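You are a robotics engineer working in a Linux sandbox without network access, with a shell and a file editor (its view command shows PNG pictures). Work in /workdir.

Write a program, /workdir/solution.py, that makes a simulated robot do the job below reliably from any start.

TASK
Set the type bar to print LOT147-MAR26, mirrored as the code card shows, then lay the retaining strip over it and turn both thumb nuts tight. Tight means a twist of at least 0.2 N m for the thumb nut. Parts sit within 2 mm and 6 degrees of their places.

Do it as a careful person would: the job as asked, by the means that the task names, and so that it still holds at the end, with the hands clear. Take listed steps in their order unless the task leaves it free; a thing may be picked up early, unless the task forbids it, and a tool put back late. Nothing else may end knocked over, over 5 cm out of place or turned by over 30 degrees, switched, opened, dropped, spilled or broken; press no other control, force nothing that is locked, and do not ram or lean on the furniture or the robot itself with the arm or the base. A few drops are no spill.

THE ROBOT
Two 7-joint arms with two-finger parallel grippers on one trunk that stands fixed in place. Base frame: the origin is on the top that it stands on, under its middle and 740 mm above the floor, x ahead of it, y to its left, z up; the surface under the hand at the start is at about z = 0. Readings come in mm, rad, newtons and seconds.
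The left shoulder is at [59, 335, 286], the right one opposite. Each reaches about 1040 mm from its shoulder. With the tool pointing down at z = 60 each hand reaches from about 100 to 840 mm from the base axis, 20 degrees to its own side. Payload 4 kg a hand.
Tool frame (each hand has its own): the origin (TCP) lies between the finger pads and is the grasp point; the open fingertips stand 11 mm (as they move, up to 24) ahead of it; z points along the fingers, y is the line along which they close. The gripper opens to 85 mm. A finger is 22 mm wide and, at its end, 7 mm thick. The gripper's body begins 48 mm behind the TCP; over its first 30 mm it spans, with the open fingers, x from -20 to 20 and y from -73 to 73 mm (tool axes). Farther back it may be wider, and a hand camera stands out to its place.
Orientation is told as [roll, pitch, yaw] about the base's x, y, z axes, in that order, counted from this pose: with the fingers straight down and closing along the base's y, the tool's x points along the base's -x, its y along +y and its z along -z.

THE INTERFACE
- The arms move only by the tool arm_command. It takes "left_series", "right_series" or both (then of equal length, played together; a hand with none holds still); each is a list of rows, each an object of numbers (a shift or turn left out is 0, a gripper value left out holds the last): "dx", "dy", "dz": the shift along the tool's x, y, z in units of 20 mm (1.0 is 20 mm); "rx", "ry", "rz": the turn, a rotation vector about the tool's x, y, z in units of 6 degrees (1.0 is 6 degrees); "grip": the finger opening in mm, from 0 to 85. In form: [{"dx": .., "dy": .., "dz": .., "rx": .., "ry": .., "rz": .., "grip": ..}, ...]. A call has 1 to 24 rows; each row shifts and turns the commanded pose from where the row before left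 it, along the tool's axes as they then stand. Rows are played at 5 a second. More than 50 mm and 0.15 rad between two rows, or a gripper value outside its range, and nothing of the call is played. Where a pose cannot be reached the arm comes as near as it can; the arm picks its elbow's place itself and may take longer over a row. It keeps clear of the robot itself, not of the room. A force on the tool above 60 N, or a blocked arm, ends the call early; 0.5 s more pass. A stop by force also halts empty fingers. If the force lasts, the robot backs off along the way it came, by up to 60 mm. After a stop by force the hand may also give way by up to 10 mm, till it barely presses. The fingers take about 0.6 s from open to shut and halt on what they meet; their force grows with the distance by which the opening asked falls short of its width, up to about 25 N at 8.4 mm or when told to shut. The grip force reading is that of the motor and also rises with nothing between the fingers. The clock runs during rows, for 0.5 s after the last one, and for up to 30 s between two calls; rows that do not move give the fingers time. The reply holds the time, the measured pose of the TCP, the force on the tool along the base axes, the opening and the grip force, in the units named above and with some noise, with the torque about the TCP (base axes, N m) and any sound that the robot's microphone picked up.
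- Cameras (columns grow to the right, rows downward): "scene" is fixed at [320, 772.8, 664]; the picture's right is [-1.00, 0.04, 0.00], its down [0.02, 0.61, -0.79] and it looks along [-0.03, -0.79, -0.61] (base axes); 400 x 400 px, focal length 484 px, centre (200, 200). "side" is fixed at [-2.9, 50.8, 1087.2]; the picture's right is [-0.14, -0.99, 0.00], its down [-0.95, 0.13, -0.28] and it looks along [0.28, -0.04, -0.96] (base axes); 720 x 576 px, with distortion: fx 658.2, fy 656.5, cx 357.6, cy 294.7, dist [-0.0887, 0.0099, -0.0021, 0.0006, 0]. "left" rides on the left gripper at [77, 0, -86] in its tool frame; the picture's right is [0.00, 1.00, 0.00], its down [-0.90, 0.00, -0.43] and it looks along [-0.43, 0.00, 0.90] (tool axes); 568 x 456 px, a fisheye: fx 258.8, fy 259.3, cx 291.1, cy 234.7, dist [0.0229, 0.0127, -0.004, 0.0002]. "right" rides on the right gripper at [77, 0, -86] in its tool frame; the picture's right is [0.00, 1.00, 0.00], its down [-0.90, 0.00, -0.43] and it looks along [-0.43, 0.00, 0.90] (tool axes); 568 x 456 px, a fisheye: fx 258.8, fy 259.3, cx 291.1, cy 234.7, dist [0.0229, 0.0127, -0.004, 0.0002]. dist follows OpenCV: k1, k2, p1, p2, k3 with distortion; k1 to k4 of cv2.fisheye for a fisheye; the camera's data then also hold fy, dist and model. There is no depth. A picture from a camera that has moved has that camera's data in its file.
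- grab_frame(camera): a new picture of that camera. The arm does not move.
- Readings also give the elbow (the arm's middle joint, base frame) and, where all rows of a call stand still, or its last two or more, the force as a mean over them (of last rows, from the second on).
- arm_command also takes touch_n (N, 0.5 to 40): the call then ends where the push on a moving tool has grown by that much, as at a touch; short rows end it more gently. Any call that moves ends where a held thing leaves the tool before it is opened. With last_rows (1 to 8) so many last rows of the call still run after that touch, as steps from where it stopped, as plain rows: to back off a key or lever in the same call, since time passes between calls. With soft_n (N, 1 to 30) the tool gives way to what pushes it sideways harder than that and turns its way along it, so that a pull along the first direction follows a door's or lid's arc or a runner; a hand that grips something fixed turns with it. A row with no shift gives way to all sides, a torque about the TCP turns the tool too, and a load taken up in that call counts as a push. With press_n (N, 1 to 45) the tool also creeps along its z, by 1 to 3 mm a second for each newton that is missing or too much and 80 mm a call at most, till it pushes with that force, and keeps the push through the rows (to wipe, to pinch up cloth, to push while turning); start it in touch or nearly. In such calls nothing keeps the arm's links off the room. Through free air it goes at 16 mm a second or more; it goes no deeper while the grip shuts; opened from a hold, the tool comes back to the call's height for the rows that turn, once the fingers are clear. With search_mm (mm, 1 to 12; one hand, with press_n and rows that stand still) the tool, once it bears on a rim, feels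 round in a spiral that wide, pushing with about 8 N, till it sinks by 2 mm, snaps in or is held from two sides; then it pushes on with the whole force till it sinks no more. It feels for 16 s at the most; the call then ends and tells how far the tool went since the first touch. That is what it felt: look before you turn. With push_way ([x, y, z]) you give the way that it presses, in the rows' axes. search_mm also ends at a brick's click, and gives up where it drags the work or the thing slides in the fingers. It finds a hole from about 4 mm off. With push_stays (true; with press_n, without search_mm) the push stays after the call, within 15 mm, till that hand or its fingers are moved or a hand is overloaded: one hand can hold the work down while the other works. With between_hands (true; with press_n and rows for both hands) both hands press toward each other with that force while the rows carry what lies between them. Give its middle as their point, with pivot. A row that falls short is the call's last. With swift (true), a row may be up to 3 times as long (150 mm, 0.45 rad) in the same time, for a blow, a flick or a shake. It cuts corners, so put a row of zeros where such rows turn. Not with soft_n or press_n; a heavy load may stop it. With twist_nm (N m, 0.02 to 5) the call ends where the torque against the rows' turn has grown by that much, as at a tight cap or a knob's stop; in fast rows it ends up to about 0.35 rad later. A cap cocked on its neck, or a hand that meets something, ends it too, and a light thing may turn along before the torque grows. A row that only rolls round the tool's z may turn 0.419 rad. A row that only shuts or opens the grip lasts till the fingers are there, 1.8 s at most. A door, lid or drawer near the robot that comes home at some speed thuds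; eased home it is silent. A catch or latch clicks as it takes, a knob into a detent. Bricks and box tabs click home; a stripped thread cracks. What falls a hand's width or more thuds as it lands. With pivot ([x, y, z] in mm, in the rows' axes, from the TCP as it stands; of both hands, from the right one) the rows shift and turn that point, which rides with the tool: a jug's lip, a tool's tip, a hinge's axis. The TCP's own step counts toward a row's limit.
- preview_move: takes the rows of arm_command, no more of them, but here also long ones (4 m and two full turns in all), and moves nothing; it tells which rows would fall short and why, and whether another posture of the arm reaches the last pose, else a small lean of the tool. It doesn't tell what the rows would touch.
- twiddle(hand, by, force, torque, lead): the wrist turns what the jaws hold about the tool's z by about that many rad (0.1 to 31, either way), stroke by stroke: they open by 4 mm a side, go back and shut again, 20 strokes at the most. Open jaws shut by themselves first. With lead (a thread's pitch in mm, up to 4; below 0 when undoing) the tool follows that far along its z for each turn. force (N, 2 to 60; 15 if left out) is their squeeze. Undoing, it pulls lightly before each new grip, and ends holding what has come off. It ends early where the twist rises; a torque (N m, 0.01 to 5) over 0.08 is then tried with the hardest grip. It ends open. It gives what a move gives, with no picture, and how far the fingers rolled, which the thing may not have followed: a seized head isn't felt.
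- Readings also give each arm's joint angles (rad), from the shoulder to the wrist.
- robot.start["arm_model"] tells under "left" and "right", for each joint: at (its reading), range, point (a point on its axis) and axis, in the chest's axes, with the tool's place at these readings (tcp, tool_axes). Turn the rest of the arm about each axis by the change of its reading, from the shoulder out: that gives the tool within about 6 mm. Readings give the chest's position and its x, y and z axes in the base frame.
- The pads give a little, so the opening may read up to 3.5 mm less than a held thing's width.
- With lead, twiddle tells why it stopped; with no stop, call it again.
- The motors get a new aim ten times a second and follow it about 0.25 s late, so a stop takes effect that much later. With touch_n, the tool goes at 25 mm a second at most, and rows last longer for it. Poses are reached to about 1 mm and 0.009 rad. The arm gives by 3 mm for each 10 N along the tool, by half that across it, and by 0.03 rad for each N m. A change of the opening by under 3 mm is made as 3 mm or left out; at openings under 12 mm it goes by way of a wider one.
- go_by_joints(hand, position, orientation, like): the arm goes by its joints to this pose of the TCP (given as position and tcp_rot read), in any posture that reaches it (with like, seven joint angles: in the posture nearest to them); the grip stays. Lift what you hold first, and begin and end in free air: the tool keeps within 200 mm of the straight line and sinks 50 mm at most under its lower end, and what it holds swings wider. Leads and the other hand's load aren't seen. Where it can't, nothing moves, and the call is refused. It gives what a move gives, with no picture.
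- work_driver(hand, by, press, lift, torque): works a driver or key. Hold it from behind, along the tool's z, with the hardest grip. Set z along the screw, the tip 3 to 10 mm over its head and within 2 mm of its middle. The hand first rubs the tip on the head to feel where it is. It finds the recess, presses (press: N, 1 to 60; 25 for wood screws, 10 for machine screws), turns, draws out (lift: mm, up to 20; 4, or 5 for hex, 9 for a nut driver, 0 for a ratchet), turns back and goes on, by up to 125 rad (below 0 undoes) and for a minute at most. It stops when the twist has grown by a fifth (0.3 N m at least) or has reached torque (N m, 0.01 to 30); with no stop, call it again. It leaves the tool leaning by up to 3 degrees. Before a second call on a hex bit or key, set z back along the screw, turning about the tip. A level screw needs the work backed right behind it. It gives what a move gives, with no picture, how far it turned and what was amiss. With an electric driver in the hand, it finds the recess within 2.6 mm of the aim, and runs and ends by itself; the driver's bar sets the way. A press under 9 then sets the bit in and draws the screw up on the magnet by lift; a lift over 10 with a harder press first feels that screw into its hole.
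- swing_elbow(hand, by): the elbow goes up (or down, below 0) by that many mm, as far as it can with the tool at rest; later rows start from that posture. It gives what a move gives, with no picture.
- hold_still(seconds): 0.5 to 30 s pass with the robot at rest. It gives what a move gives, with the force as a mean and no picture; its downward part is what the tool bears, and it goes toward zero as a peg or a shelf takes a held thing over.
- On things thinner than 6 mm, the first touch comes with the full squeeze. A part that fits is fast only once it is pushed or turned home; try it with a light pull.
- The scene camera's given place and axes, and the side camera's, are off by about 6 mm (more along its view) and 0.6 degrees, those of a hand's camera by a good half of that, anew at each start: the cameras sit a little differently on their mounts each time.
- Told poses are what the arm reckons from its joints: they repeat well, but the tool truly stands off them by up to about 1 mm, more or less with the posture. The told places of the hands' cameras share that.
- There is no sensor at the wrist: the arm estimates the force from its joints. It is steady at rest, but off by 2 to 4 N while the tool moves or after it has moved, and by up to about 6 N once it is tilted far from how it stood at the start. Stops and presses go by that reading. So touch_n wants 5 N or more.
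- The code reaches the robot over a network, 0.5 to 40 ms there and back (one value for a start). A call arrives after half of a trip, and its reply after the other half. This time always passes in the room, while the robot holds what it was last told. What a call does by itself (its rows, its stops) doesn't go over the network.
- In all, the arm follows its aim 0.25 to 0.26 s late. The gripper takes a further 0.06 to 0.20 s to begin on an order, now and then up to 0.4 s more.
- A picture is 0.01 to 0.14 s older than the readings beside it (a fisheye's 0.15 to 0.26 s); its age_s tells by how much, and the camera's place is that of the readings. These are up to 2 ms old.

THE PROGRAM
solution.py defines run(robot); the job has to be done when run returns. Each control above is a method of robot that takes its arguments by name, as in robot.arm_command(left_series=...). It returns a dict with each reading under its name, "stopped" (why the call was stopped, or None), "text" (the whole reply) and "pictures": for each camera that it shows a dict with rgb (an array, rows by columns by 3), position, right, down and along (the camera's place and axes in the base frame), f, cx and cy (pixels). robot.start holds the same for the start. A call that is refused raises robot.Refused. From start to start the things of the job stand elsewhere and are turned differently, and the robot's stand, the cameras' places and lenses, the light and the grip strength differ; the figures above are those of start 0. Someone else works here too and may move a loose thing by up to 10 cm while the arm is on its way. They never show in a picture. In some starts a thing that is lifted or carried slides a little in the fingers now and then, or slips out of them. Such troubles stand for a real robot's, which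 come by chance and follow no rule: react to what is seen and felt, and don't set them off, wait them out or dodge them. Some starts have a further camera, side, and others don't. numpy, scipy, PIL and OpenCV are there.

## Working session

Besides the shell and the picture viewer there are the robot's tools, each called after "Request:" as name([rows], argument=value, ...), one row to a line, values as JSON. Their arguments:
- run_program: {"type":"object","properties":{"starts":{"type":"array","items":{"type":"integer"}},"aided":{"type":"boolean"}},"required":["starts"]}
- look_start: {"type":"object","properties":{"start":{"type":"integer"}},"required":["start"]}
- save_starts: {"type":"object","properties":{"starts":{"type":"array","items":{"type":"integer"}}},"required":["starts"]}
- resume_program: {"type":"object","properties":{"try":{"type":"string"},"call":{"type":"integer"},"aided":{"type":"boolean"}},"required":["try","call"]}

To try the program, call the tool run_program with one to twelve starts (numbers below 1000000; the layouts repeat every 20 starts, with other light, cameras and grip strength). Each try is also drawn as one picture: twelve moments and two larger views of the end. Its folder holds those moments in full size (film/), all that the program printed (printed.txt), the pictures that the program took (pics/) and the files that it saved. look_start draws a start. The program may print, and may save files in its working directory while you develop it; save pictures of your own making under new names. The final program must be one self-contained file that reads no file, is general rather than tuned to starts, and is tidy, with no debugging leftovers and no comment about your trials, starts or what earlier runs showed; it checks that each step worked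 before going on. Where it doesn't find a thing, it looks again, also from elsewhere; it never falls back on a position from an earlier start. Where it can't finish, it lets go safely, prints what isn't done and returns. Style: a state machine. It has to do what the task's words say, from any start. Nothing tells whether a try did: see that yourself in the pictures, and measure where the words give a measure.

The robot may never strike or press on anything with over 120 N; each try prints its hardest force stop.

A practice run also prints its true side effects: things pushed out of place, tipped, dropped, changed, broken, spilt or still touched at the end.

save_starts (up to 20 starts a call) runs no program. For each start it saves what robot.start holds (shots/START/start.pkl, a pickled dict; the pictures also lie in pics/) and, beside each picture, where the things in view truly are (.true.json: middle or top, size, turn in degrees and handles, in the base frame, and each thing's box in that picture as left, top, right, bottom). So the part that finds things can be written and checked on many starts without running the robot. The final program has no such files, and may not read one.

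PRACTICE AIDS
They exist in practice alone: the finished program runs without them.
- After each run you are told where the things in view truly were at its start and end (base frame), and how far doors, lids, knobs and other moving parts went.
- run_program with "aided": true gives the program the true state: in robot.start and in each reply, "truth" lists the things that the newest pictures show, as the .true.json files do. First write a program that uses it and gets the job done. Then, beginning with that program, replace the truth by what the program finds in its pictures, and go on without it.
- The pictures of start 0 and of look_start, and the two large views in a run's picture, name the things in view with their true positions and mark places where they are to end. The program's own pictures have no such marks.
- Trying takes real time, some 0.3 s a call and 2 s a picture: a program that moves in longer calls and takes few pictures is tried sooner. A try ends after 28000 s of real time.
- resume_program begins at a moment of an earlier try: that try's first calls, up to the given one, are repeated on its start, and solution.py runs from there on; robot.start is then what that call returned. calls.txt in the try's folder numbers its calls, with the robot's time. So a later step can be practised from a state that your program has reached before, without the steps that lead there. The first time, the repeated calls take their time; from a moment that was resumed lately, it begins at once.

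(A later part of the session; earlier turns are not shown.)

```bash
cd /workdir; cat src/c_arm.py src/d_parts.py
```

```text
# ---------------------------------------------------------------- arms

WRIST_BEHIND, NEAREST, FARTHEST, MOST_TWIST = 309.5, 253.0, 718.0, 178.0
UPPER_ARM, FOREARM, HIGHEST_ELBOW, WIDEST_ELBOW, MOST_BEND = 420.0, 315.0, (44.0, 418.0), 560.0, 105.0
STILL = {"dx": 0.0}


class Trouble(Exception):
    """A step that did not work."""


class Arm:
    """One arm with its hand camera. It keeps the commanded pose, from which the robot's rows count."""

    def __init__(self, name, robot):
        self.name, self.robot, self.eye = name, robot, Eye()
        model = robot.start["arm_model"][name]
        self.shoulder = np.array(robot.start["chest position"]) + [*model["point"][0][:2], model["point"][1][2]]
        self.side = math.copysign(1.0, self.shoulder[1])
        self.swing_sense, self.twist_sense = (math.copysign(1.0, model["axis"][joint][2]) for joint in (0, 6))
        self.take_over(robot.start)
        self.opening = self.value("gripper_width")
        self.parking = self.wound(Pose(np.array([390.0, 520.0 * self.side, 330.0]), 180.0))
        self.bar, self.unreached = None, []

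    def value(self, what):
        return self.reading[f"{self.name}_{what}"]

    def measured(self):
        axes = Rotation.from_euler("xyz", self.value("tcp_rot")).as_matrix() @ TOOL_DOWN
        return np.array(self.value("position"), float), axes

    def bearing(self, point):
        return math.degrees(math.atan2(point[1] - self.shoulder[1], point[0] - self.shoulder[0]))

    def wrist(self, pose):
        """The wrist's place, from the shoulder."""
        return pose.p - WRIST_BEHIND * pose.axes[:, 2] - self.shoulder

    def twist(self, pose):
        """About the last joint's angle: 0 with the camera facing away from the shoulder."""
        return pose.yaw - self.bearing(self.shoulder + self.wrist(pose)) - 180

    def wound(self, pose):
        """The same pose with the yaw that lies within the last joint's range."""
        twist = self.twist(pose)
        return replace(pose, yaw=pose.yaw + wrapped(twist) - twist)

    def stretch(self, pose):
        return np.linalg.norm(self.wrist(pose))

    def elbow(self, pose):
        """The elbow's highest place, from the shoulder."""
        wrist, stretch = self.wrist(pose), self.stretch(pose)
        spread = np.clip((UPPER_ARM ** 2 + stretch ** 2 - FOREARM ** 2) / (2 * UPPER_ARM * stretch), -1, 1)
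        rise = math.degrees(math.asin(wrist[2] / stretch) + math.acos(spread))
        return UPPER_ARM * (about_z(self.bearing(self.shoulder + wrist)) @ about_y(-rise))[:, 0]

    def bend(self, pose):
        """The angle between forearm and tool, with the elbow up."""
        return math.degrees(math.acos(np.clip((self.wrist(pose) - self.elbow(pose)) @ pose.axes[:, 2] / FOREARM, -1, 1)))

    def reaches(self, pose, slack=0.0):
        return (NEAREST - slack < self.stretch(pose) < FARTHEST + slack and abs(self.twist(pose)) < MOST_TWIST + 5 * slack
                and self.bend(pose) < MOST_BEND + slack)

    def has_failed_near(self, pose):
        return any(np.linalg.norm(pose.p - other.p) < 25 and abs(pose.yaw - other.yaw) < 25 for other in self.unreached)

    def eased(self, pose):
        """The pose, pushed away from the shoulder where the wrist is too near or the upper arm would stand upright."""
        wrist = self.wrist(pose)
        out, least = math.hypot(*wrist[:2]), math.sqrt(max(0.0, (NEAREST + 5) ** 2 - wrist[2] ** 2))
        if wrist[2] > HIGHEST_ELBOW[1] - FOREARM:
            least = max(least, HIGHEST_ELBOW[0] + math.sqrt(FOREARM ** 2 - min(0.0, wrist[2] - HIGHEST_ELBOW[1]) ** 2))
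        return replace(pose, p=pose.p + wrist * [1, 1, 0] * max(0.0, least / out - 1))

    def strain(self, pose):
        """0 in the middle of the arm's range, about 1 at each of its limits."""
        stretch = self.stretch(pose)
        return (max(0.0, 1 - min(stretch - NEAREST, FARTHEST - stretch) / 25) ** 2
                + max(0.0, (abs(self.twist(pose)) - 120) / 45) ** 2)

    def rows(self, poses):
        """The rows that lead through poses; a number among them sets the opening."""
        rows, p, axes = [], self.tcp, self.axes
        for pose in poses:
            if isinstance(pose, Pose):
                shift = (pose.p - p) @ axes / 20
                turn = Rotation.from_matrix(axes.T @ pose.axes).as_rotvec(degrees=True) / 6
                rows.append({key: round(float(v), 5) for key, v in zip(("dx", "dy", "dz", "rx", "ry", "rz"), [*shift, *turn])})
                p, axes = pose.p, pose.axes
            else:
                rows.append({"grip": float(pose)})
        return rows

    def take_over(self, reading):
        """Accepts a reply after which the commanded pose is the measured one."""
        self.reading = reading
        self.tcp, self.axes = p, axes = self.measured()
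        yaw = math.degrees(math.atan2(-axes[0, 1], axes[1, 1]))
        self.pose = self.wound(Pose(p, yaw, math.degrees(math.atan2(axes[2, 0], -axes[2, 2]))))
        last_joint = self.twist_sense * math.degrees(self.value("joint angles")[6])
        if not self.is_contorted and abs(self.twist(self.pose)) > 160 and abs(last_joint - self.twist(self.pose)) > 180:
            self.pose = replace(self.pose, yaw=self.pose.yaw + math.copysign(360.0, last_joint))

    def pose_reached(self):
        """The commanded pose, set right by the measured shift and turn."""
        p, axes = self.measured()
        turn = axes @ self.pose.axes.T
        return Pose(p, self.pose.yaw + math.degrees(math.atan2(turn[1, 0], turn[0, 0])), self.pose.tilt)

    def play(self, steps, opening=None, free=True, **guards):
        """Moves through poses and openings. Gives the reason where the robot stopped early, else None."""
        tilted = not guards and any(isinstance(step, Pose) and abs(step.tilt) > 20 for step in steps)
        count = 3 if tilted else 24
        for first in range(0, len(steps), count):
            part = steps[first:first + count]
            rows = self.rows(part)
            if opening is not None and first == 0:
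                rows[0]["grip"] = self.opening = float(opening)
            reading = self.robot.arm_command(**{f"{self.name}_series": rows}, **guards)
            self.opening = next((step for step in reversed(part) if not isinstance(step, Pose)), self.opening)
            if any("out of reach" in key for key in reading):
                self.take_over(reading)
                self.unreached.append(self.pose)
                raise Trouble(f"the {self.name} hand could not reach its aim")
            if reading["stopped"]:
                self.take_over(reading)
                return reading["stopped"]
            self.reading = reading
            self.pose = next((step for step in reversed(part) if isinstance(step, Pose)), self.pose)
            self.tcp, self.axes = self.pose.p, self.pose.axes
            if free and not guards:
                self.keep_elbow_up()
        if free:
            p, axes = self.measured()
            self.tcp = self.tcp + 0.3 * (p - self.tcp)
            self.axes = self.axes @ Rotation.from_rotvec(0.3 * Rotation.from_matrix(self.axes.T @ axes).as_rotvec()).as_matrix()
        return None

    def keep_elbow_up(self):
        """Left to itself the elbow may sink and swing out wide."""
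        off = self.value("elbow") - self.shoulder - self.elbow(self.pose)
        if off[2] < -40 and self.side * self.value("elbow")[1] > WIDEST_ELBOW:
            self.reading = self.robot.swing_elbow(hand=self.name, by=-float(off[2]))

    def move(self, steps, opening=None, free=True):
        stopped = self.play(steps, opening, free)
        if stopped:
            raise Trouble(f"the {self.name} hand was stopped: {stopped}")

    def go(self, pose, opening=None, step=45.0):
        """Straight to a pose, to rest there."""
        self.move(line(self.pose, pose, step) + [pose] * 2, opening)

    def lower(self, quick, slow=0.0, force=6.0):
        """Goes down by quick, then more gently by slow, till it touches. Tells whether it did."""
        start, turn = self.pose, self.pose.raised(-quick)
        steps = (line(start, turn, 5.0) if quick > 0 else []) + (line(turn, turn.raised(-slow), 2.0) if slow > 0 else [])
        stopped = self.play(steps, touch_n=force)
        if stopped and "force on the tool changed" not in stopped:
            raise Trouble(f"the {self.name} hand was stopped: {stopped}")
        if stopped:
            self.pose = start.raised(self.tcp[2] - start.p[2])
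            self.tcp, self.axes = self.pose.p, self.pose.axes
        return bool(stopped)

    def roll(self, by, torque):
        """Turns about the vertical by that angle, or till the twist has grown by that much. Tells whether it has."""
        return bool(self.play(line(self.pose, replace(self.pose, yaw=self.pose.yaw + by)), free=False, twist_nm=torque))

    def feel_in(self, force, width):
        """Presses straight down and feels round for the hole under what the hand holds."""
        way = [float(v) for v in -UP @ self.axes]
        self.take_over(self.robot.arm_command(**{f"{self.name}_series": [STILL] * 2}, press_n=force,
                                              search_mm=width, push_way=way))

    @property
    def is_contorted(self):
        """Whether shoulder or wrist is turned half round, which leaves the arm little room to swing."""
        joints = self.value("joint angles")
        return joints[1] < -0.08 or abs(joints[4]) > 2.0 or joints[5] < 0.0

    def straighten(self):
        swing, twist = math.radians(self.bearing(self.pose.p)), math.radians(self.twist(self.pose))
        like = [self.swing_sense * swing, 0.2, 0.0, 1.7, 0.0, 1.25, self.twist_sense * twist]
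        self.take_over(self.robot.go_by_joints(hand=self.name, position=self.value("position"),
                                               orientation=self.value("tcp_rot"), like=like))

    def grip(self, opening):
        """Opens or shuts the fingers and gives the width at which they stand."""
        self.move([opening], free=False)
        return self.value("gripper_width")

    def view(self, picture=None):
        picture = picture or self.robot.grab_frame(camera=self.name)["pictures"][self.name]
        return View(picture, self.eye, *self.measured(), self.value("gripper_width"))


# ---------------------------------------------------------------- parts

@dataclass(frozen=True, eq=False)
class Grasp:
    """How an arm holds a part: with the tool at pose, the part stands at place."""
    arm: Arm
    pose: Pose
    place: Place
    width: float

    def pose_for(self, place):
        """The pose of the tool that brings the part to this place."""
        turn = wrapped(place.yaw - self.place.yaw)
        return self.arm.wound(Pose(place.p + about_z(turn) @ (self.pose.p - self.place.p), self.pose.yaw + turn, self.pose.tilt))

    def place_at(self, tcp, axes):
        """Where the part is with the tool there."""
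        turn = axes @ self.pose.axes.T
        return Place(tcp + turn @ (self.place.p - self.pose.p), self.place.yaw + math.degrees(math.atan2(turn[1, 0], turn[0, 0])))


def triangulate(first, first_point, second, second_point):
    """The point on the second view's line of sight that lies nearest to the first view's."""
    slopes = [(point - view.place) / (point - view.place)[2] for view, point in ((first, first_point), (second, second_point))]
    parting, miss = slopes[1] - slopes[0], first.at_height(first_point, second_point[2]) - second_point
    return second_point + slopes[1] * (miss @ parting) / (parting @ parting)


def level(height, levels):
    """A measured height, or the known level that it stands for."""
    nearest = min(levels, key=lambda known: abs(known - height))
    return nearest if abs(nearest - height) < 2.5 else max(height, 0.0)


class Part:
    """A loose thing of the job. Its place is None as long as it is not known."""
    name = ""
    size, high = (0.0, 0.0), 0.0
    tip_height, finger_room, grip_aside = 0.0, 16.0, 0.0
    look_height, seat_doubt, play = 100.0, 4.0, 1.3
    rim, seat, release_room, swing = 0.0, 0.0, 10.0, 0.0

    def __init__(self):
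        self.place, self.done, self.troubles = None, False, 0

    def corners(self, place):
        rim = outline(self.size, (math.ceil(self.size[0] / 15), 2))[:, 0]
        return place.point(np.concatenate([rim, rim + self.high * UP]))

    def grasp(self, arm, turn, tilt, width):
        """The grasp with the tool turned against the part and tilted by these angles."""
        pose = Pose(np.zeros(3), self.place.yaw + turn, tilt)
        tip = self.tip_height + 11 * abs(math.sin(math.radians(tilt)))
        middle = self.place.point([0.0 if tilt or turn % 180 else self.grip_aside, 0.0, (tip + self.high) / 2])
        reach = tip_ahead(width) + (self.high - tip) / 2 / pose.axes[2, 2]
        tcp = middle - reach * pose.axes[:, 2]
        return Grasp(arm, arm.wound(replace(pose, p=tcp)), self.place, width)

    def grasps(self, arm):
        """The grasps from which the part can be put in its place."""
        return [self.grasp(arm, turn, 0.0, self.size[1]) for turn in (0.0, 180.0)]

    def other_grasps(self, arm):
        """The grasps that only serve to bring the part to a better spot."""
        return []

    def targets(self, grasp):
        """The places in which the part is right, as the arm that holds it reckons them."""
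        raise NotImplementedError

    def sight(self, view, scene):
        """Finds the part anywhere in a view. Tells whether it did."""
        raise NotImplementedError

    def measure(self, first, second):
        """The exact place from the view in which it was sighted and a closer one, or None."""
        raise NotImplementedError

    def find_near(self, view, place):
        """The exact place of the part where it is expected within a few millimetres, or None."""
        raise NotImplementedError

    def find_in_hand(self, view, place):
        """The same for the part in the fingers."""
        raise NotImplementedError

    def sits_at(self, view, place):
        seen = self.find_near(view, place)
        return seen is not None and apart(seen.p, place.p) < 1.8 and abs(wrapped(seen.yaw - place.yaw)) < 6


class Slug(Part):
    size, high = (SLUG_THICK, SLUG_FOOT), SLUG_HIGH
    tip_height, grip_aside = SLUG_LEDGE + 3.5, -3.0
    rim, seat = BAR_TOP, POCKET_FLOOR

    def __init__(self, sign):
        super().__init__()
        self.sign, self.name = sign, f"slug {sign}"

    def grasps(self, arm):
        return [self.grasp(arm, turn, 0.0, SLUG_HEAD) for turn in (0.0, 180.0)]

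    def other_grasps(self, arm):
        return [self.grasp(arm, turn, tilt, SLUG_THICK if turn % 180 else SLUG_HEAD)
                for turn in (0.0, 90.0, 180.0, 270.0) for tilt in (0.0, -15.0, 15.0, -30.0, 30.0)]

    def targets(self, grasp):
        return [grasp.arm.bar.shifted(pocket_x(CODE.index(self.sign)), 0.0, POCKET_FLOOR)]

    def stand_under(self, face, yaw):
        """The place of the slug with that face; a sign that reads alike both ways is taken as turned near yaw."""
        turn = yaw + wrapped(face.yaw - yaw, 180) if self.sign in SYMMETRIC else face.yaw
        return Place(face.p - GLYPH_Z * UP, turn)

    def sight(self, view, scene):
        return self in scene.read_slugs(view, self.place.p + GLYPH_Z * UP)

    def measure(self, first, second):
        sighted, near = self.find_near(first, self.place), self.find_near(second, self.place, 7)
        if sighted is None or near is None:
            return None
        face = triangulate(first, sighted.p + GLYPH_Z * UP, second, near.p + GLYPH_Z * UP)
        height = level(face[2] - GLYPH_Z, (0.0, TRAY_FLOOR))
        return Place(second.at_height(face, height + GLYPH_Z) - GLYPH_Z * UP, near.yaw)

    def find_near(self, view, place, reach=4):
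        match, _, face = read_face(view, place.p + GLYPH_Z * UP, reach, [self.sign], place.yaw + np.arange(-10, 11, 10))[0]
        return self.stand_under(face, place.yaw) if match > 0.76 else None

    def find_in_hand(self, view, place):
        """The fingers set the slug's turn and its place along their closing line."""
        seen = self.find_near(view, place)
        if seen is None or abs(wrapped(seen.yaw - place.yaw)) > 8:
            return None
        return Place(seen.p - (seen.p - view.tcp) @ view.tool[:, 1] * view.tool[:, 1], place.yaw)


class Strip(Part):
    name = "retaining strip"
    size, high = STRIP_SIZE, STRIP_THICK
    tip_height = 2.0
    look_height, play = 220.0, 1.5
    rim, seat, release_room = POCKET_FLOOR + SLUG_HIGH, BAR_TOP, 14.0

    def targets(self, grasp):
        bar = grasp.arm.bar
        return [Place(bar.p + BAR_TOP * UP, bar.yaw + turn) for turn in (0.0, 180.0)]

    def sight(self, view, scene):
        rough = find_strip([view], grid(240, 300, 2.5) + self.place.p + STRIP_THICK * UP)
        if rough is None:
            return False
        self.place, _, share = fit_strip([view], rough, (6, 6, 8, 2, 3, 3), 20, np.arange(0.0, 61.0, 6.0))
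        return share > 0.5

    def measure(self, first, second):
        found, _, share = fit_strip([first, second], self.place, (3, 3, 4, 2, 3, 3), 4)
        height = level(found.p[2], (0.0, REST_TOP, BAR_TOP))
        return Place(np.r_[found.p[:2], height], found.yaw) if share > 0.5 else None

    def find_near(self, view, place):
        found, _, share = fit_strip([view], place, (3, 3, 0.1, 2, 0.1, 0.1), 8)
        return found if share > 0.4 else None

    def find_in_hand(self, view, place):
        found, slopes, share = fit_strip([view], place, (3, 3, 1, 2, 0.5, 2), 5)
        if share > 0.5 and abs(slopes[1]) > 2:
            raise Trouble("the retaining strip hangs askew in the fingers")
        return Place(np.r_[found.p[:2], place.p[2]], found.yaw) if share > 0.5 else None


class Nut(Part):
    size, high = (NUT_WIDE, NUT_WIDE), NUT_HIGH
    tip_height, finger_room, seat_doubt, play = 2.5, 18.0, 1.0, 2.5
    rim, seat, release_room, swing = STUD_TOP, STUD_TOP - 2.0, 7.0, 70.0

    def __init__(self, end):
        super().__init__()
        self.end, self.name = end, "right thumb nut" if end > 0 else "left thumb nut"

    def grasps(self, arm):
        return [self.grasp(arm, turn, 0.0, NUT_WIDE) for turn in np.arange(0.0, 360.0, 30.0)]

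    def other_grasps(self, arm):
        return [self.grasp(arm, turn, tilt, NUT_WIDE) for turn in np.arange(0.0, 360.0, 45.0) for tilt in (-15.0, 15.0, -30.0, 30.0)]

    def targets(self, grasp):
        bar = grasp.arm.bar
        first_stroke = bar.yaw + self.swing / 2 + grasp.place.yaw - grasp.pose.yaw
        return [Place(bar.point([self.end * STUD_X, 0.0, self.seat]), first_stroke + turn) for turn in (0.0, 180.0)]

    def sight(self, view, scene):
        top = self.place.p + NUT_HIGH * UP
        found = find_nuts([view], top, 120, 120, scene.is_table)
        found = [point for score, point in found if score > max(0.45, 0.65 * found[0][0])]
        if found:
            self.place = Place(min(found, key=lambda point: apart(point, top)) - NUT_HIGH * UP, scene.bar.yaw)
        return bool(found)

    def measure(self, first, second):
        sighted, near = self.find_near(first, self.place), self.find_near(second, self.place, 4.0)
        if sighted is None or near is None:
            return None
        top = triangulate(first, sighted.p + NUT_HIGH * UP, second, near.p + NUT_HIGH * UP)
        height = level(top[2] - NUT_HIGH, (0.0, TRAY_FLOOR))
        return Place(first.at_height(sighted.p + NUT_HIGH * UP, height + NUT_HIGH) - NUT_HIGH * UP, near.yaw)

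    def find_near(self, view, place, reach=3.0):
        top, darkness = find_bore(view, place.p + NUT_HIGH * UP, reach)
        return Place(top - NUT_HIGH * UP, place.yaw) if darkness > 0.2 else None

    def find_in_hand(self, view, place):
        return self.find_near(view, place, 5.0)

    def is_upside_down(self, views):
        return np.mean([unevenness(view, self.place.p + NUT_HIGH * UP) for view in views]) > 0.038

    def sits_at(self, view, place):
        """Whether brass hides the blue strip all round the stud."""
        ring = np.concatenate([Place(place.p, turn).point([[6.0, 0.0, 9.0], [9.0, 0.0, 9.0]]) for turn in range(0, 360, 15)])
        return np.mean(view.at(view.tone, ring) < 0.6) > 0.85


@dataclass(frozen=True, eq=False)
class Posture:
    """A way to lie. The part's convex solids are spun about its axis and leaned over by the first of leans; the
    further leans lead back to upright, each with the fingers on that width and that far clear of the table."""
    kind: str
    upright: tuple
    spin: float
    leans: tuple
    width: float = 0.0
    clear: float = 0.0

    @property
    def leaned(self):
        return np.array(self.upright) @ (about_y(self.leans[0]) @ about_z(self.spin)).T

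    @property
    def origin(self):
        """Where the upright part's own origin lies, from the middle of the underside."""
        low, high = self.leaned.min(axis=(0, 1)), self.leaned.max(axis=(0, 1))
        return -np.r_[(low + high)[:2] / 2, low[2]]

    @property
    def solids(self):
        return self.leaned + self.origin


SLUG_SOLIDS = (block((SLUG_THICK, SLUG_FOOT), 0.0, SLUG_LEDGE), block((SLUG_THICK, SLUG_HEAD), SLUG_LEDGE, SLUG_HIGH))
EDGE_LEAN = 90 + math.degrees(math.atan2((SLUG_FOOT - SLUG_HEAD) / 2, SLUG_HIGH - SLUG_LEDGE))
SLUG_POSTURES = [Posture("slug", SLUG_SOLIDS, 0.0, (0.0,)),
                 Posture("slug", SLUG_SOLIDS, 0.0, (90.0, 0.0), SLUG_HEAD, SLUG_LEDGE + 1.5),
                 Posture("slug", SLUG_SOLIDS, 90.0, (EDGE_LEAN, 0.0), SLUG_THICK, 8.0),
                 Posture("slug", SLUG_SOLIDS, 90.0, (180.0, EDGE_LEAN, 0.0), SLUG_THICK, 8.0)]
NUT_UPSIDE_DOWN = Posture("thumb nut", (block((NUT_WIDE, NUT_WIDE), 0.0, NUT_HIGH),), 0.0, (180.0, 90.0, 0.0), NUT_WIDE, 1.5)
TURNING_TILT = 56.0


class Fallen(Part):
    """A slug or nut that has to be brought to a free spot and stood up there."""
    finger_room = 13.0

    def __init__(self, posture, place):
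        super().__init__()
        self.posture, self.place, self.name = posture, place, f"fallen {posture.kind}"
        *self.size, self.high = np.ptp(posture.solids, axis=(0, 1))
        self.tip_height = 7.5 if posture.kind == "slug" else Nut.tip_height

    @classmethod
    def slug_in(cls, views, point, scene):
        """The slug without a sign that the views show near a point, or None."""
        shapes, known = [posture.solids for posture in SLUG_POSTURES], scene.pale_solids()
        rough = max((fit_silhouette(views, known, shapes, np.r_[point[:2], floor], range(0, 360, 15), 24)
                     for floor in scene.floors(point)), key=lambda fit: fit[0])
        match, index, place = fit_silhouette(views, known, shapes, rough[2].p, range(0, 360, 5), 8)
        return cls(SLUG_POSTURES[index], place) if match > 0.4 else None

    @property
    def is_upright(self):
        return len(self.posture.leans) == 1

    def grasps(self, arm):
        return []

    def other_grasps(self, arm):
        turns = np.arange(0.0, 360.0, 45.0 if self.posture.kind == "thumb nut" else 90.0)
        return [self.grasp(arm, turn, tilt, self.size[0 if turn % 180 else 1]) for turn in turns for tilt in (0.0, -15.0, 15.0)]

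    def turning(self, arm):
        """The grasp for turning the part over, the part in its next posture and the same hold on that."""
        def tcp_height(tilt, clear):
            return clear + tip_ahead(now.width) * math.cos(math.radians(tilt)) + 11 * abs(math.sin(math.radians(tilt)))

        def hold(tcp, tilt):
            return Grasp(arm, arm.wound(Pose(self.place.point(tcp), self.place.yaw, tilt)), self.place, now.width)

        now, then = self.posture, replace(self.posture, leans=self.posture.leans[1:])
        turn = then.leans[0] - now.leans[0]
        tcp, rotation = tcp_height(TURNING_TILT, 1.5) * UP, about_y(turn)
        missing = tcp_height(TURNING_TILT + turn, now.clear) - (rotation @ (tcp - now.origin) + then.origin)[2]
        tcp[0] = missing / rotation[2, 0]
        return hold(tcp, TURNING_TILT), Fallen(then, self.place), hold(rotation @ (tcp - now.origin) + then.origin, TURNING_TILT + turn)
```

```bash
cd /workdir; cat src/e_scene.py src/f_plan.py
```

```text
# ---------------------------------------------------------------- scene

TABLE_MIDDLE, TABLE_HALF, CELL = np.array([370.0, 0.0, 0.0]), (330.0, 580.0), 2.5
MAST_COLUMNS, ARM_RADIUS, HAND_RADIUS = [((10.0, 0.0), 60.0, 150.0), ((-10.0, 0.0), 45.0, np.inf)], 55.0, 80.0
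LOOSE_TOP = TRAY_FLOOR + SLUG_HIGH


class Scene:
    """Where the things stand, as far as the cameras have told, and how much room they leave."""

    def __init__(self, arms):
        self.arms = arms
        self.slugs = {sign: Slug(sign) for sign in FONT}
        self.strip, self.nuts = Strip(), [Nut(1), Nut(-1)]
        self.steps = [self.slugs[sign] for sign in CODE] + [self.strip] + self.nuts
        self.bar, self.rest, self.trays = None, None, []
        self.specks, self.lumps, self.failed_grasps = [], [], []
        self.card_y = self.card_x = np.zeros(1)

    def survey(self, views):
        """Takes the places of everything that is not yet put in from views of the whole table."""
        table = grid(*TABLE_HALF, CELL) + TABLE_MIDDLE
        self.bar = self.bar or self.find_bar(views, table + 18 * UP)
        if self.bar is None:
            raise Trouble("the type bar is not in sight")
        if not self.strip.done:
            strip = find_strip(views, table + (REST_TOP + STRIP_THICK) * UP)
            self.strip.place = strip and Place(strip.p + REST_TOP * UP, strip.yaw)
            self.rest = self.rest or self.strip.place
        self.find_cards(views, table)
        self.find_specks(views, table + 28 * UP)
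        self.find_trays(views)
        waiting = [nut for nut in self.nuts if not nut.done]
        found = [point for score, point in find_nuts(views, TABLE_MIDDLE + NUT_HIGH * UP, *TABLE_HALF, self.is_table) if score > 0.4]
        found = sorted(found[:len(waiting)], key=lambda point: point[1])
        for nut in waiting:
            nut.place = Place(found.pop(0) - NUT_HIGH * UP, self.bar.yaw) if found else None

    @staticmethod
    def find_bar(views, table):
        tone, seen = mosaic(views, table, "tone")
        grey = morph(seen & (tone > 0.55) & (tone < 1.7), cv2.MORPH_CLOSE, 1)
        for blob in blobs(morph(grey, cv2.MORPH_OPEN, 7), 1500):
            place, size = long_box(table[blob])
            if abs(size[0] - PLATE_SIZE[0]) < 40 and abs(size[1] - PLATE_SIZE[1]) < 25:
                return place
        return None

    def find_cards(self, views, table):
        """Finds the line at the table's far side where the standing cards begin. Other things may stand beside them."""
        tone, seen = mosaic(views, table, "tone")
        pale = seen & (tone > 0.55) & (table[..., 0] > self.bar.p[0] + 100)
        if self.strip.place is not None:
            pale &= box_gap(table, self.strip.place, STRIP_SIZE) > 10
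        large = morph(morph(pale, cv2.MORPH_CLOSE, 3), cv2.MORPH_OPEN, 8)
        front = np.where(large, table[..., 0], table[-1, 0, 0] - 60).min(axis=0)
        for beside in (slice(None, np.argmax(large.any(axis=0)) + 30), slice(-np.argmax(large.any(axis=0)[::-1]) - 30, None)):
            front[beside] = front[beside].min()
        self.card_y = table[0, :, 1]
        self.card_x = ndimage.grey_erosion(front, structure=-0.3 * CELL * np.abs(np.arange(-12, 13)))

    def find_specks(self, views, table):
        """Notes the small pale things on the table, which have to be read from close by."""
        tone, seen = mosaic(views, table, "tone")
        ground = cv2.medianBlur(np.clip(50 * tone + 128, 0, 255).astype(np.uint8), 25) / 50 - 128 / 50
        pale = (tone > np.maximum(ground + 0.45, 0.2)) & (tone < 1.7) & self.is_table(table) & morph(seen, cv2.MORPH_ERODE, 8)
        specks = [table[blob].mean(axis=0) for blob in blobs(morph(pale, cv2.MORPH_OPEN, 1), 14) if blob.sum() < 500]
        self.specks, self.lumps = [speck for speck in specks if self.card_gap(speck * [1, 1, 0]) > 20], []
        for slug in self.slugs.values():
            slug.place = slug.place if slug.done else None

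    def find_trays(self, views):
        """Fits a tray round each group of specks, and forgets the specks that are far from trays and bar."""
        if not self.trays and len(self.specks) > 1:
            specks, labels = np.array(self.specks), fclusterdata(self.specks, 68, "distance")
            self.trays = [long_box(specks[labels == label])[0] for label in set(labels) if np.sum(labels == label) > 3]
        for index, tray in enumerate(self.trays):
            view = min(views, key=lambda view: apart(view.place, tray.p))
            self.trays[index] = best_place(view, -np.minimum(view.tone, 0.1), TRAY_EDGES, tray, 20, (0.0,), np.arange(-9.0, 9.1, 1.5))
        if self.trays:
            self.specks = [speck for speck in self.specks if self.tray_gap(speck) < 120 or box_gap(speck, self.bar, PLATE_SIZE) < 220]

    def tray_gap(self, point):
        return min((box_gap(point, tray, TRAY_SIZE) for tray in self.trays), default=math.inf)

    def read_slugs(self, view, centre):
        """Notes the places of the slugs that stand round a point at the height of their faces, and gives them."""
        read = []
        for _, sign, face in find_faces(view, centre, 120, self.is_table):
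            slug = self.slugs[sign]
            if not slug.done and slug not in read:
                slug.place = slug.stand_under(face, self.bar.yaw)
                self.specks = [speck for speck in self.specks if apart(speck, face.p) > 18]
                self.lumps = [lump for lump in self.lumps if apart(lump, face.p) > 18]
                read.append(slug)
        return read

    def pale_solids(self):
        """The bar and the slugs that have been read."""
        slugs = [solid for slug in self.slugs.values() if slug.place is not None for solid in slug.place.point(SLUG_SOLIDS)]
        return slugs + [self.bar.point(block(PLATE_SIZE, 0.0, PLATE_TOP)), self.bar.point(block(BAR_SIZE, 0.0, BAR_TOP))]

    def find_lumps(self, view, centre):
        """Notes what looks like a slug round a point and has shown no sign."""
        middle, half = np.r_[centre[:2], 20.0], 120
        points = grid(half, half, 1.0) + middle
        pale = (slug_colour(view, self.pale_solids(), middle, half) > 0.7) & self.is_table(points)
        for blob in blobs(morph(pale, cv2.MORPH_OPEN, 4), 150):
            lump = points[blob].mean(axis=0)
            is_new = all(apart(lump, other) > 20 for other in self.specks + self.lumps)
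            if is_new and blob.sum() < 2000 and self.card_gap(view.at_height(lump, 0.0)) > 20:
                self.lumps.append(lump)

    def robot_gap(self, points):
        columns = MAST_COLUMNS + [(arm.shoulder[:2], ARM_RADIUS, np.inf) for arm in self.arms]
        return np.min([np.maximum(np.linalg.norm(points[..., :2] - middle, axis=-1) - radius, points[..., 2] - top)
                       for middle, radius, top in columns], axis=0)

    def card_gap(self, points):
        face = np.interp(points[..., 1], self.card_y, self.card_x) + CARD_LEAN * np.minimum(points[..., 2], CARD_HIGH)
        return np.maximum(face - points[..., 0], points[..., 2] - CARD_HIGH)

    def is_table(self, points):
        """Which points lie over the table or a tray."""
        level_points = points * [1, 1, 0]
        free = (self.card_gap(level_points) > 4) & (self.robot_gap(points) > 15) & (box_gap(points, self.bar, PLATE_SIZE) > 6)
        if self.strip.place is not None and not self.strip.done:
            free &= box_gap(points, self.strip.place, STRIP_SIZE) > 6
        return free

    def tall_gap(self, points, arm):
        """The distance of points from the cards and from the rest of the robot, with its other hand parked."""
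        other = next(other for other in self.arms if other is not arm).parking.p
        hand = np.maximum(np.linalg.norm(points[..., :2] - other[:2], axis=-1) - HAND_RADIUS, other[2] - 25 - points[..., 2])
        return np.minimum(np.minimum(self.card_gap(points), self.robot_gap(points)), hand).min()

    def travel_gap(self, points, arm):
        """The distance of points from everything, wherever the loose things may be."""
        bar = np.maximum(box_gap(points, self.bar, PLATE_SIZE), points[..., 2] - POCKET_FLOOR - SLUG_HIGH) if self.bar else np.inf
        return min(self.tall_gap(points, arm), np.min(bar), points[..., 2].min() - LOOSE_TOP)

    def low_gap(self, points, part):
        """The distance of points from the low things on the table other than this part."""
        others = [other for other in [*self.slugs.values(), self.strip, *self.nuts] if other.place is not None and other is not part]
        blocks = [(other.place, other.size, other.place.p[2] + other.high) for other in others]
        blocks += [(Place(speck), (26.0, 26.0), LOOSE_TOP) for speck in self.specks + self.lumps]
        blocks += [(self.bar, PLATE_SIZE, PLATE_TOP), (self.bar, BAR_SIZE, BAR_TOP)]
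        blocks += [(self.bar.shifted(end * STUD_X), (12.0, 12.0), STUD_TOP) for end in (-1, 1)]
        blocks += [(self.rest, REST_SIZE, REST_TOP)] if self.rest else []
        rims = [(np.abs(box_gap(points, tray, TRAY_SIZE) + TRAY_RIM / 2) - TRAY_RIM / 2 - 1, TRAY_TOP) for tray in self.trays]
        gaps = rims + [(box_gap(points, place, size), top) for place, size, top in blocks]
        return min(np.maximum(gap, points[..., 2] - top).min() for gap, top in gaps)

    def floors(self, point):
        """The heights at which a thing near this point may lie."""
        tops = [(self.bar, PLATE_SIZE, PLATE_TOP), (self.bar, BAR_SIZE, BAR_TOP), (self.rest, REST_SIZE, REST_TOP),
                (self.strip.place, STRIP_SIZE, REST_TOP + STRIP_THICK)]
        near = {top for place, size, top in tops if place is not None and box_gap(point, place, size) < 12}
        return sorted(near | {floor for floor, side in ((0.0, 1), (TRAY_FLOOR, -1)) if side * self.tray_gap(point) > -12})

    def free_spots(self, part):
        """Points of the bare table beyond the bar that leave room for a hand, the nearest to the part first."""
        if part is self.strip:
            return []
        points = (grid(180, 60, 30) @ about_z(self.bar.yaw).T + self.bar.p + [130, 0, 0]).reshape(-1, 3)
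        spots = [point for point in points if self.card_gap(point) > 60 and self.low_gap(point, part) > 38 and self.tray_gap(point) > 0]
        return sorted(spots, key=lambda point: apart(point, part.place.p))


def hull_points(poses, opening, load=None):
    """The outside of the hand, and of a load given in the tool frame, at each of the poses."""
    hull = hand_hull(round(opening))
    hull = hull if load is None else np.concatenate([hull, load])
    return np.concatenate([pose.p + hull @ pose.axes.T for pose in poses])


# ---------------------------------------------------------------- planning

TRAVEL_HEIGHTS, TRAVEL_GAP = (0.0, 90.0, 120.0, 160.0, 200.0, 250.0, 300.0, 350.0), 8.0
HOVER = POCKET_FLOOR + SLUG_HIGH + 10.0


@dataclass(frozen=True, eq=False)
class Plan:
    """A grasp and the place to which it brings the part: its own, or a spot from which it is taken anew."""
    cost: float
    grasp: Grasp
    target: Place
    final: bool


def thinned(poses, step=36.0, turn=8.4):
    """As few of the poses as keep the steps between them within that shift and turn; the first is left out."""
    kept = [poses[0]]
    for pose, following in zip(poses[1:], poses[2:]):
        if (np.linalg.norm(following.p - kept[-1].p) > step
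                or math.hypot(following.yaw - kept[-1].yaw, following.tilt - kept[-1].tilt) > turn):
            kept.append(pose)
    return kept[1:] + [poses[-1]]


class Planner:
    """Chooses routes, places to look from and grasps."""

    def __init__(self, scene):
        self.scene = scene

    def is_free(self, arm, pose, opening=60.0):
        return (arm.reaches(pose) and not arm.has_failed_near(pose)
                and self.scene.travel_gap(hull_points([pose], opening), arm) > TRAVEL_GAP)

    def route(self, arm, goal, opening, load=None):
        """Poses that lead up as far as needed, across and down to the goal."""
        for height in TRAVEL_HEIGHTS:
            start, end = arm.pose.at_least(height), goal.at_least(height)
            across = [start, *line(start, arm.eased(start), 9.0), *map(arm.eased, line(start, end, 9.0, 2.75)),
                      *line(arm.eased(end), end, 9.0)]
            if (all(arm.reaches(pose, 4.0) for pose in across)
                    and self.scene.travel_gap(hull_points(across, opening, load), arm) > TRAVEL_GAP):
                up = line(arm.pose, start, 30.0) + [start] if start.p[2] > arm.pose.p[2] + 1 else []
                down = [end] + line(end, goal, 30.0) if end.p[2] > goal.p[2] + 1 else []
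                return up + thinned(across) + down + [goal] * 2
        raise Trouble(f"the {arm.name} hand has no free way")

    def overlooks(self, arm, point, height, yaws):
        """Free poses with the camera about over a point, the best first."""
        for rise, behind, yaw, aside in itertools.product((0, 40, 90), (10, -30, 50, 90), yaws, (0, -60, 60)):
            shift = Pose(point, yaw).axes @ [behind - CAMERA_AT[0], aside, 0]
            pose = arm.wound(Pose((point + shift) * [1, 1, 0] + (height + rise) * UP, yaw))
            if self.is_free(arm, pose):
                yield pose

    def first_look(self, part, grasp):
        yaws = grasp.pose.yaw + np.array([0.0, 90.0, -90.0])
        for pose in self.overlooks(grasp.arm, part.place.p, part.look_height, yaws):
            return pose
        raise Trouble(f"no hand can look at the {part.name}")

    def second_look(self, part, arm, grasp, first):
        """A pose, over the grasp where that can be, from which the camera sees the part at another angle."""
        def slope(camera):
            ray = camera - part.place.p - part.high * UP
            return ray / ray[2]

        yaws = arm.pose.yaw + np.array([0.0, 90.0, -90.0])
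        over = [] if grasp.pose.tilt or grasp.arm is not arm else [grasp.pose.at_least(height) for height in (75.0, 95.0, 120.0)]
        for pose in itertools.chain(over, self.overlooks(arm, part.place.p, 95.0, yaws)):
            if (self.is_free(arm, pose, grasp.width + part.finger_room)
                    and apart(slope(pose.p + pose.axes @ CAMERA_AT), slope(first.place)) > 0.3):
                return pose
        raise Trouble(f"no hand can look at the {part.name}")

    def pose_cost(self, part, grasp, pose, swing=0.0):
        """How awkward it is to come down to a pose and to turn there; infinite where it cannot be done."""
        arm, opening = grasp.arm, grasp.width + part.finger_room
        poses = [pose] + [replace(pose, yaw=pose.yaw - turn) for turn in np.arange(swing, 0, -20)]
        if not all(arm.reaches(each) for each in poses) or not self.is_free(arm, pose.at_least(120.0), opening):
            return math.inf
        gap = self.scene.tall_gap(hull_points(poses, opening), arm)
        return max(arm.strain(each) for each in poses) + max(0.0, 1 - gap / 25) ** 2 if gap > 3 else math.inf

    def grasp_cost(self, part, grasp, present):
        arm, cost = grasp.arm, self.pose_cost(part, grasp, grasp.pose)
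        failures = sum(apart(pose.p, grasp.pose.p) < 12 and abs(wrapped(pose.yaw - grasp.pose.yaw, 180)) < 20
                       for pose in self.scene.failed_grasps)
        if cost == math.inf or failures > 1:
            return math.inf
        gap = self.scene.low_gap(hull_points([grasp.pose], grasp.width + part.finger_room), part)
        cost += 3 * max(0.0, 1 - gap / 8) ** 2 + abs(grasp.pose.tilt) / 30 + 2 * failures if gap > 0.5 else math.inf
        return cost + (abs(grasp.pose.yaw - arm.pose.yaw) / 900 if arm is present else 0.3) - arm.side * part.place.p[1] / 1000

    def direct(self, part, present):
        """The best plan that puts the part in its place at once, or None."""
        plans = []
        for grasp in (grasp for arm in self.scene.arms for grasp in part.grasps(arm)):
            cost = self.grasp_cost(part, grasp, present)
            for target in part.targets(grasp) if cost < math.inf else []:
                pose = grasp.pose_for(target)
                turning = abs(pose.yaw - grasp.pose.yaw) / 900
                plans.append(Plan(cost + turning + self.pose_cost(part, grasp, pose, part.swing), grasp, target, True))
        return min((plan for plan in plans if plan.cost < math.inf), key=lambda plan: plan.cost, default=None)

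    def by_way_of_spot(self, part, present):
        """The best plan that brings the part to a free spot from which it can be put in its place, or None."""
        grasps = [(self.grasp_cost(part, grasp, present), grasp) for arm in self.scene.arms for grasp in part.other_grasps(arm)]
        best = sorted((pair for pair in grasps if pair[0] < math.inf), key=lambda pair: pair[0])[:8]
        return self.to_spot(part, [grasp for _, grasp in best], present) if best else None

    def to_spot(self, part, grasps, present):
        """A plan with one of these grasps for the nearest free spot at which the part is handy, or None."""
        spots = self.scene.free_spots(part)
        for turns in ((0.0, 180.0, 90.0, -90.0), (15.0, 165.0, 30.0, 150.0)):
            for spot, turn in itertools.product(spots, turns):
                target = Place(spot, self.scene.bar.yaw + turn)
                for grasp in grasps if self.is_handy(part, target, present) else []:
                    pose = grasp.pose_for(target)
                    if (self.pose_cost(part, grasp, pose) < 0.5
                            and self.scene.low_gap(hull_points([pose], grasp.width + part.release_room), part) > 3):
                        return Plan(0.0, grasp, target, False)
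        return None

    def can_stand_up(self, fallen, arm):
        if fallen.is_upright:
            return True
        grasp, following, turned = fallen.turning(arm)
        poses = [grasp.pose, *line(grasp.pose, turned.pose, turn=25.0)]
        return (all(self.pose_cost(fallen, grasp, pose) < 0.5 for pose in poses) and abs(arm.twist(grasp.pose)) < 135
                and self.scene.low_gap(hull_points([grasp.pose, turned.pose], grasp.width + fallen.finger_room), fallen) > 5
                and self.can_stand_up(following, arm))

    def turning_arm(self, fallen, present):
        """An arm that can stand a fallen part up where it lies, or None."""
        return next((arm for arm in sorted(self.scene.arms, key=lambda arm: arm is not present) if self.can_stand_up(fallen, arm)), None)

    def is_handy(self, part, place, present):
        """Whether the part could be put in at once, or stood up, if it were at that place."""
        if isinstance(part, Fallen):
            return self.turning_arm(Fallen(part.posture, place), present) is not None
        actual, part.place = part.place, place
        plan = self.direct(part, present)
        part.place = actual
        return plan is not None

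    def plan(self, part, present):
        plan = self.direct(part, present) or self.by_way_of_spot(part, present)
        if plan is None:
            raise Trouble(f"no hand can take the {part.name}")
        return plan
```

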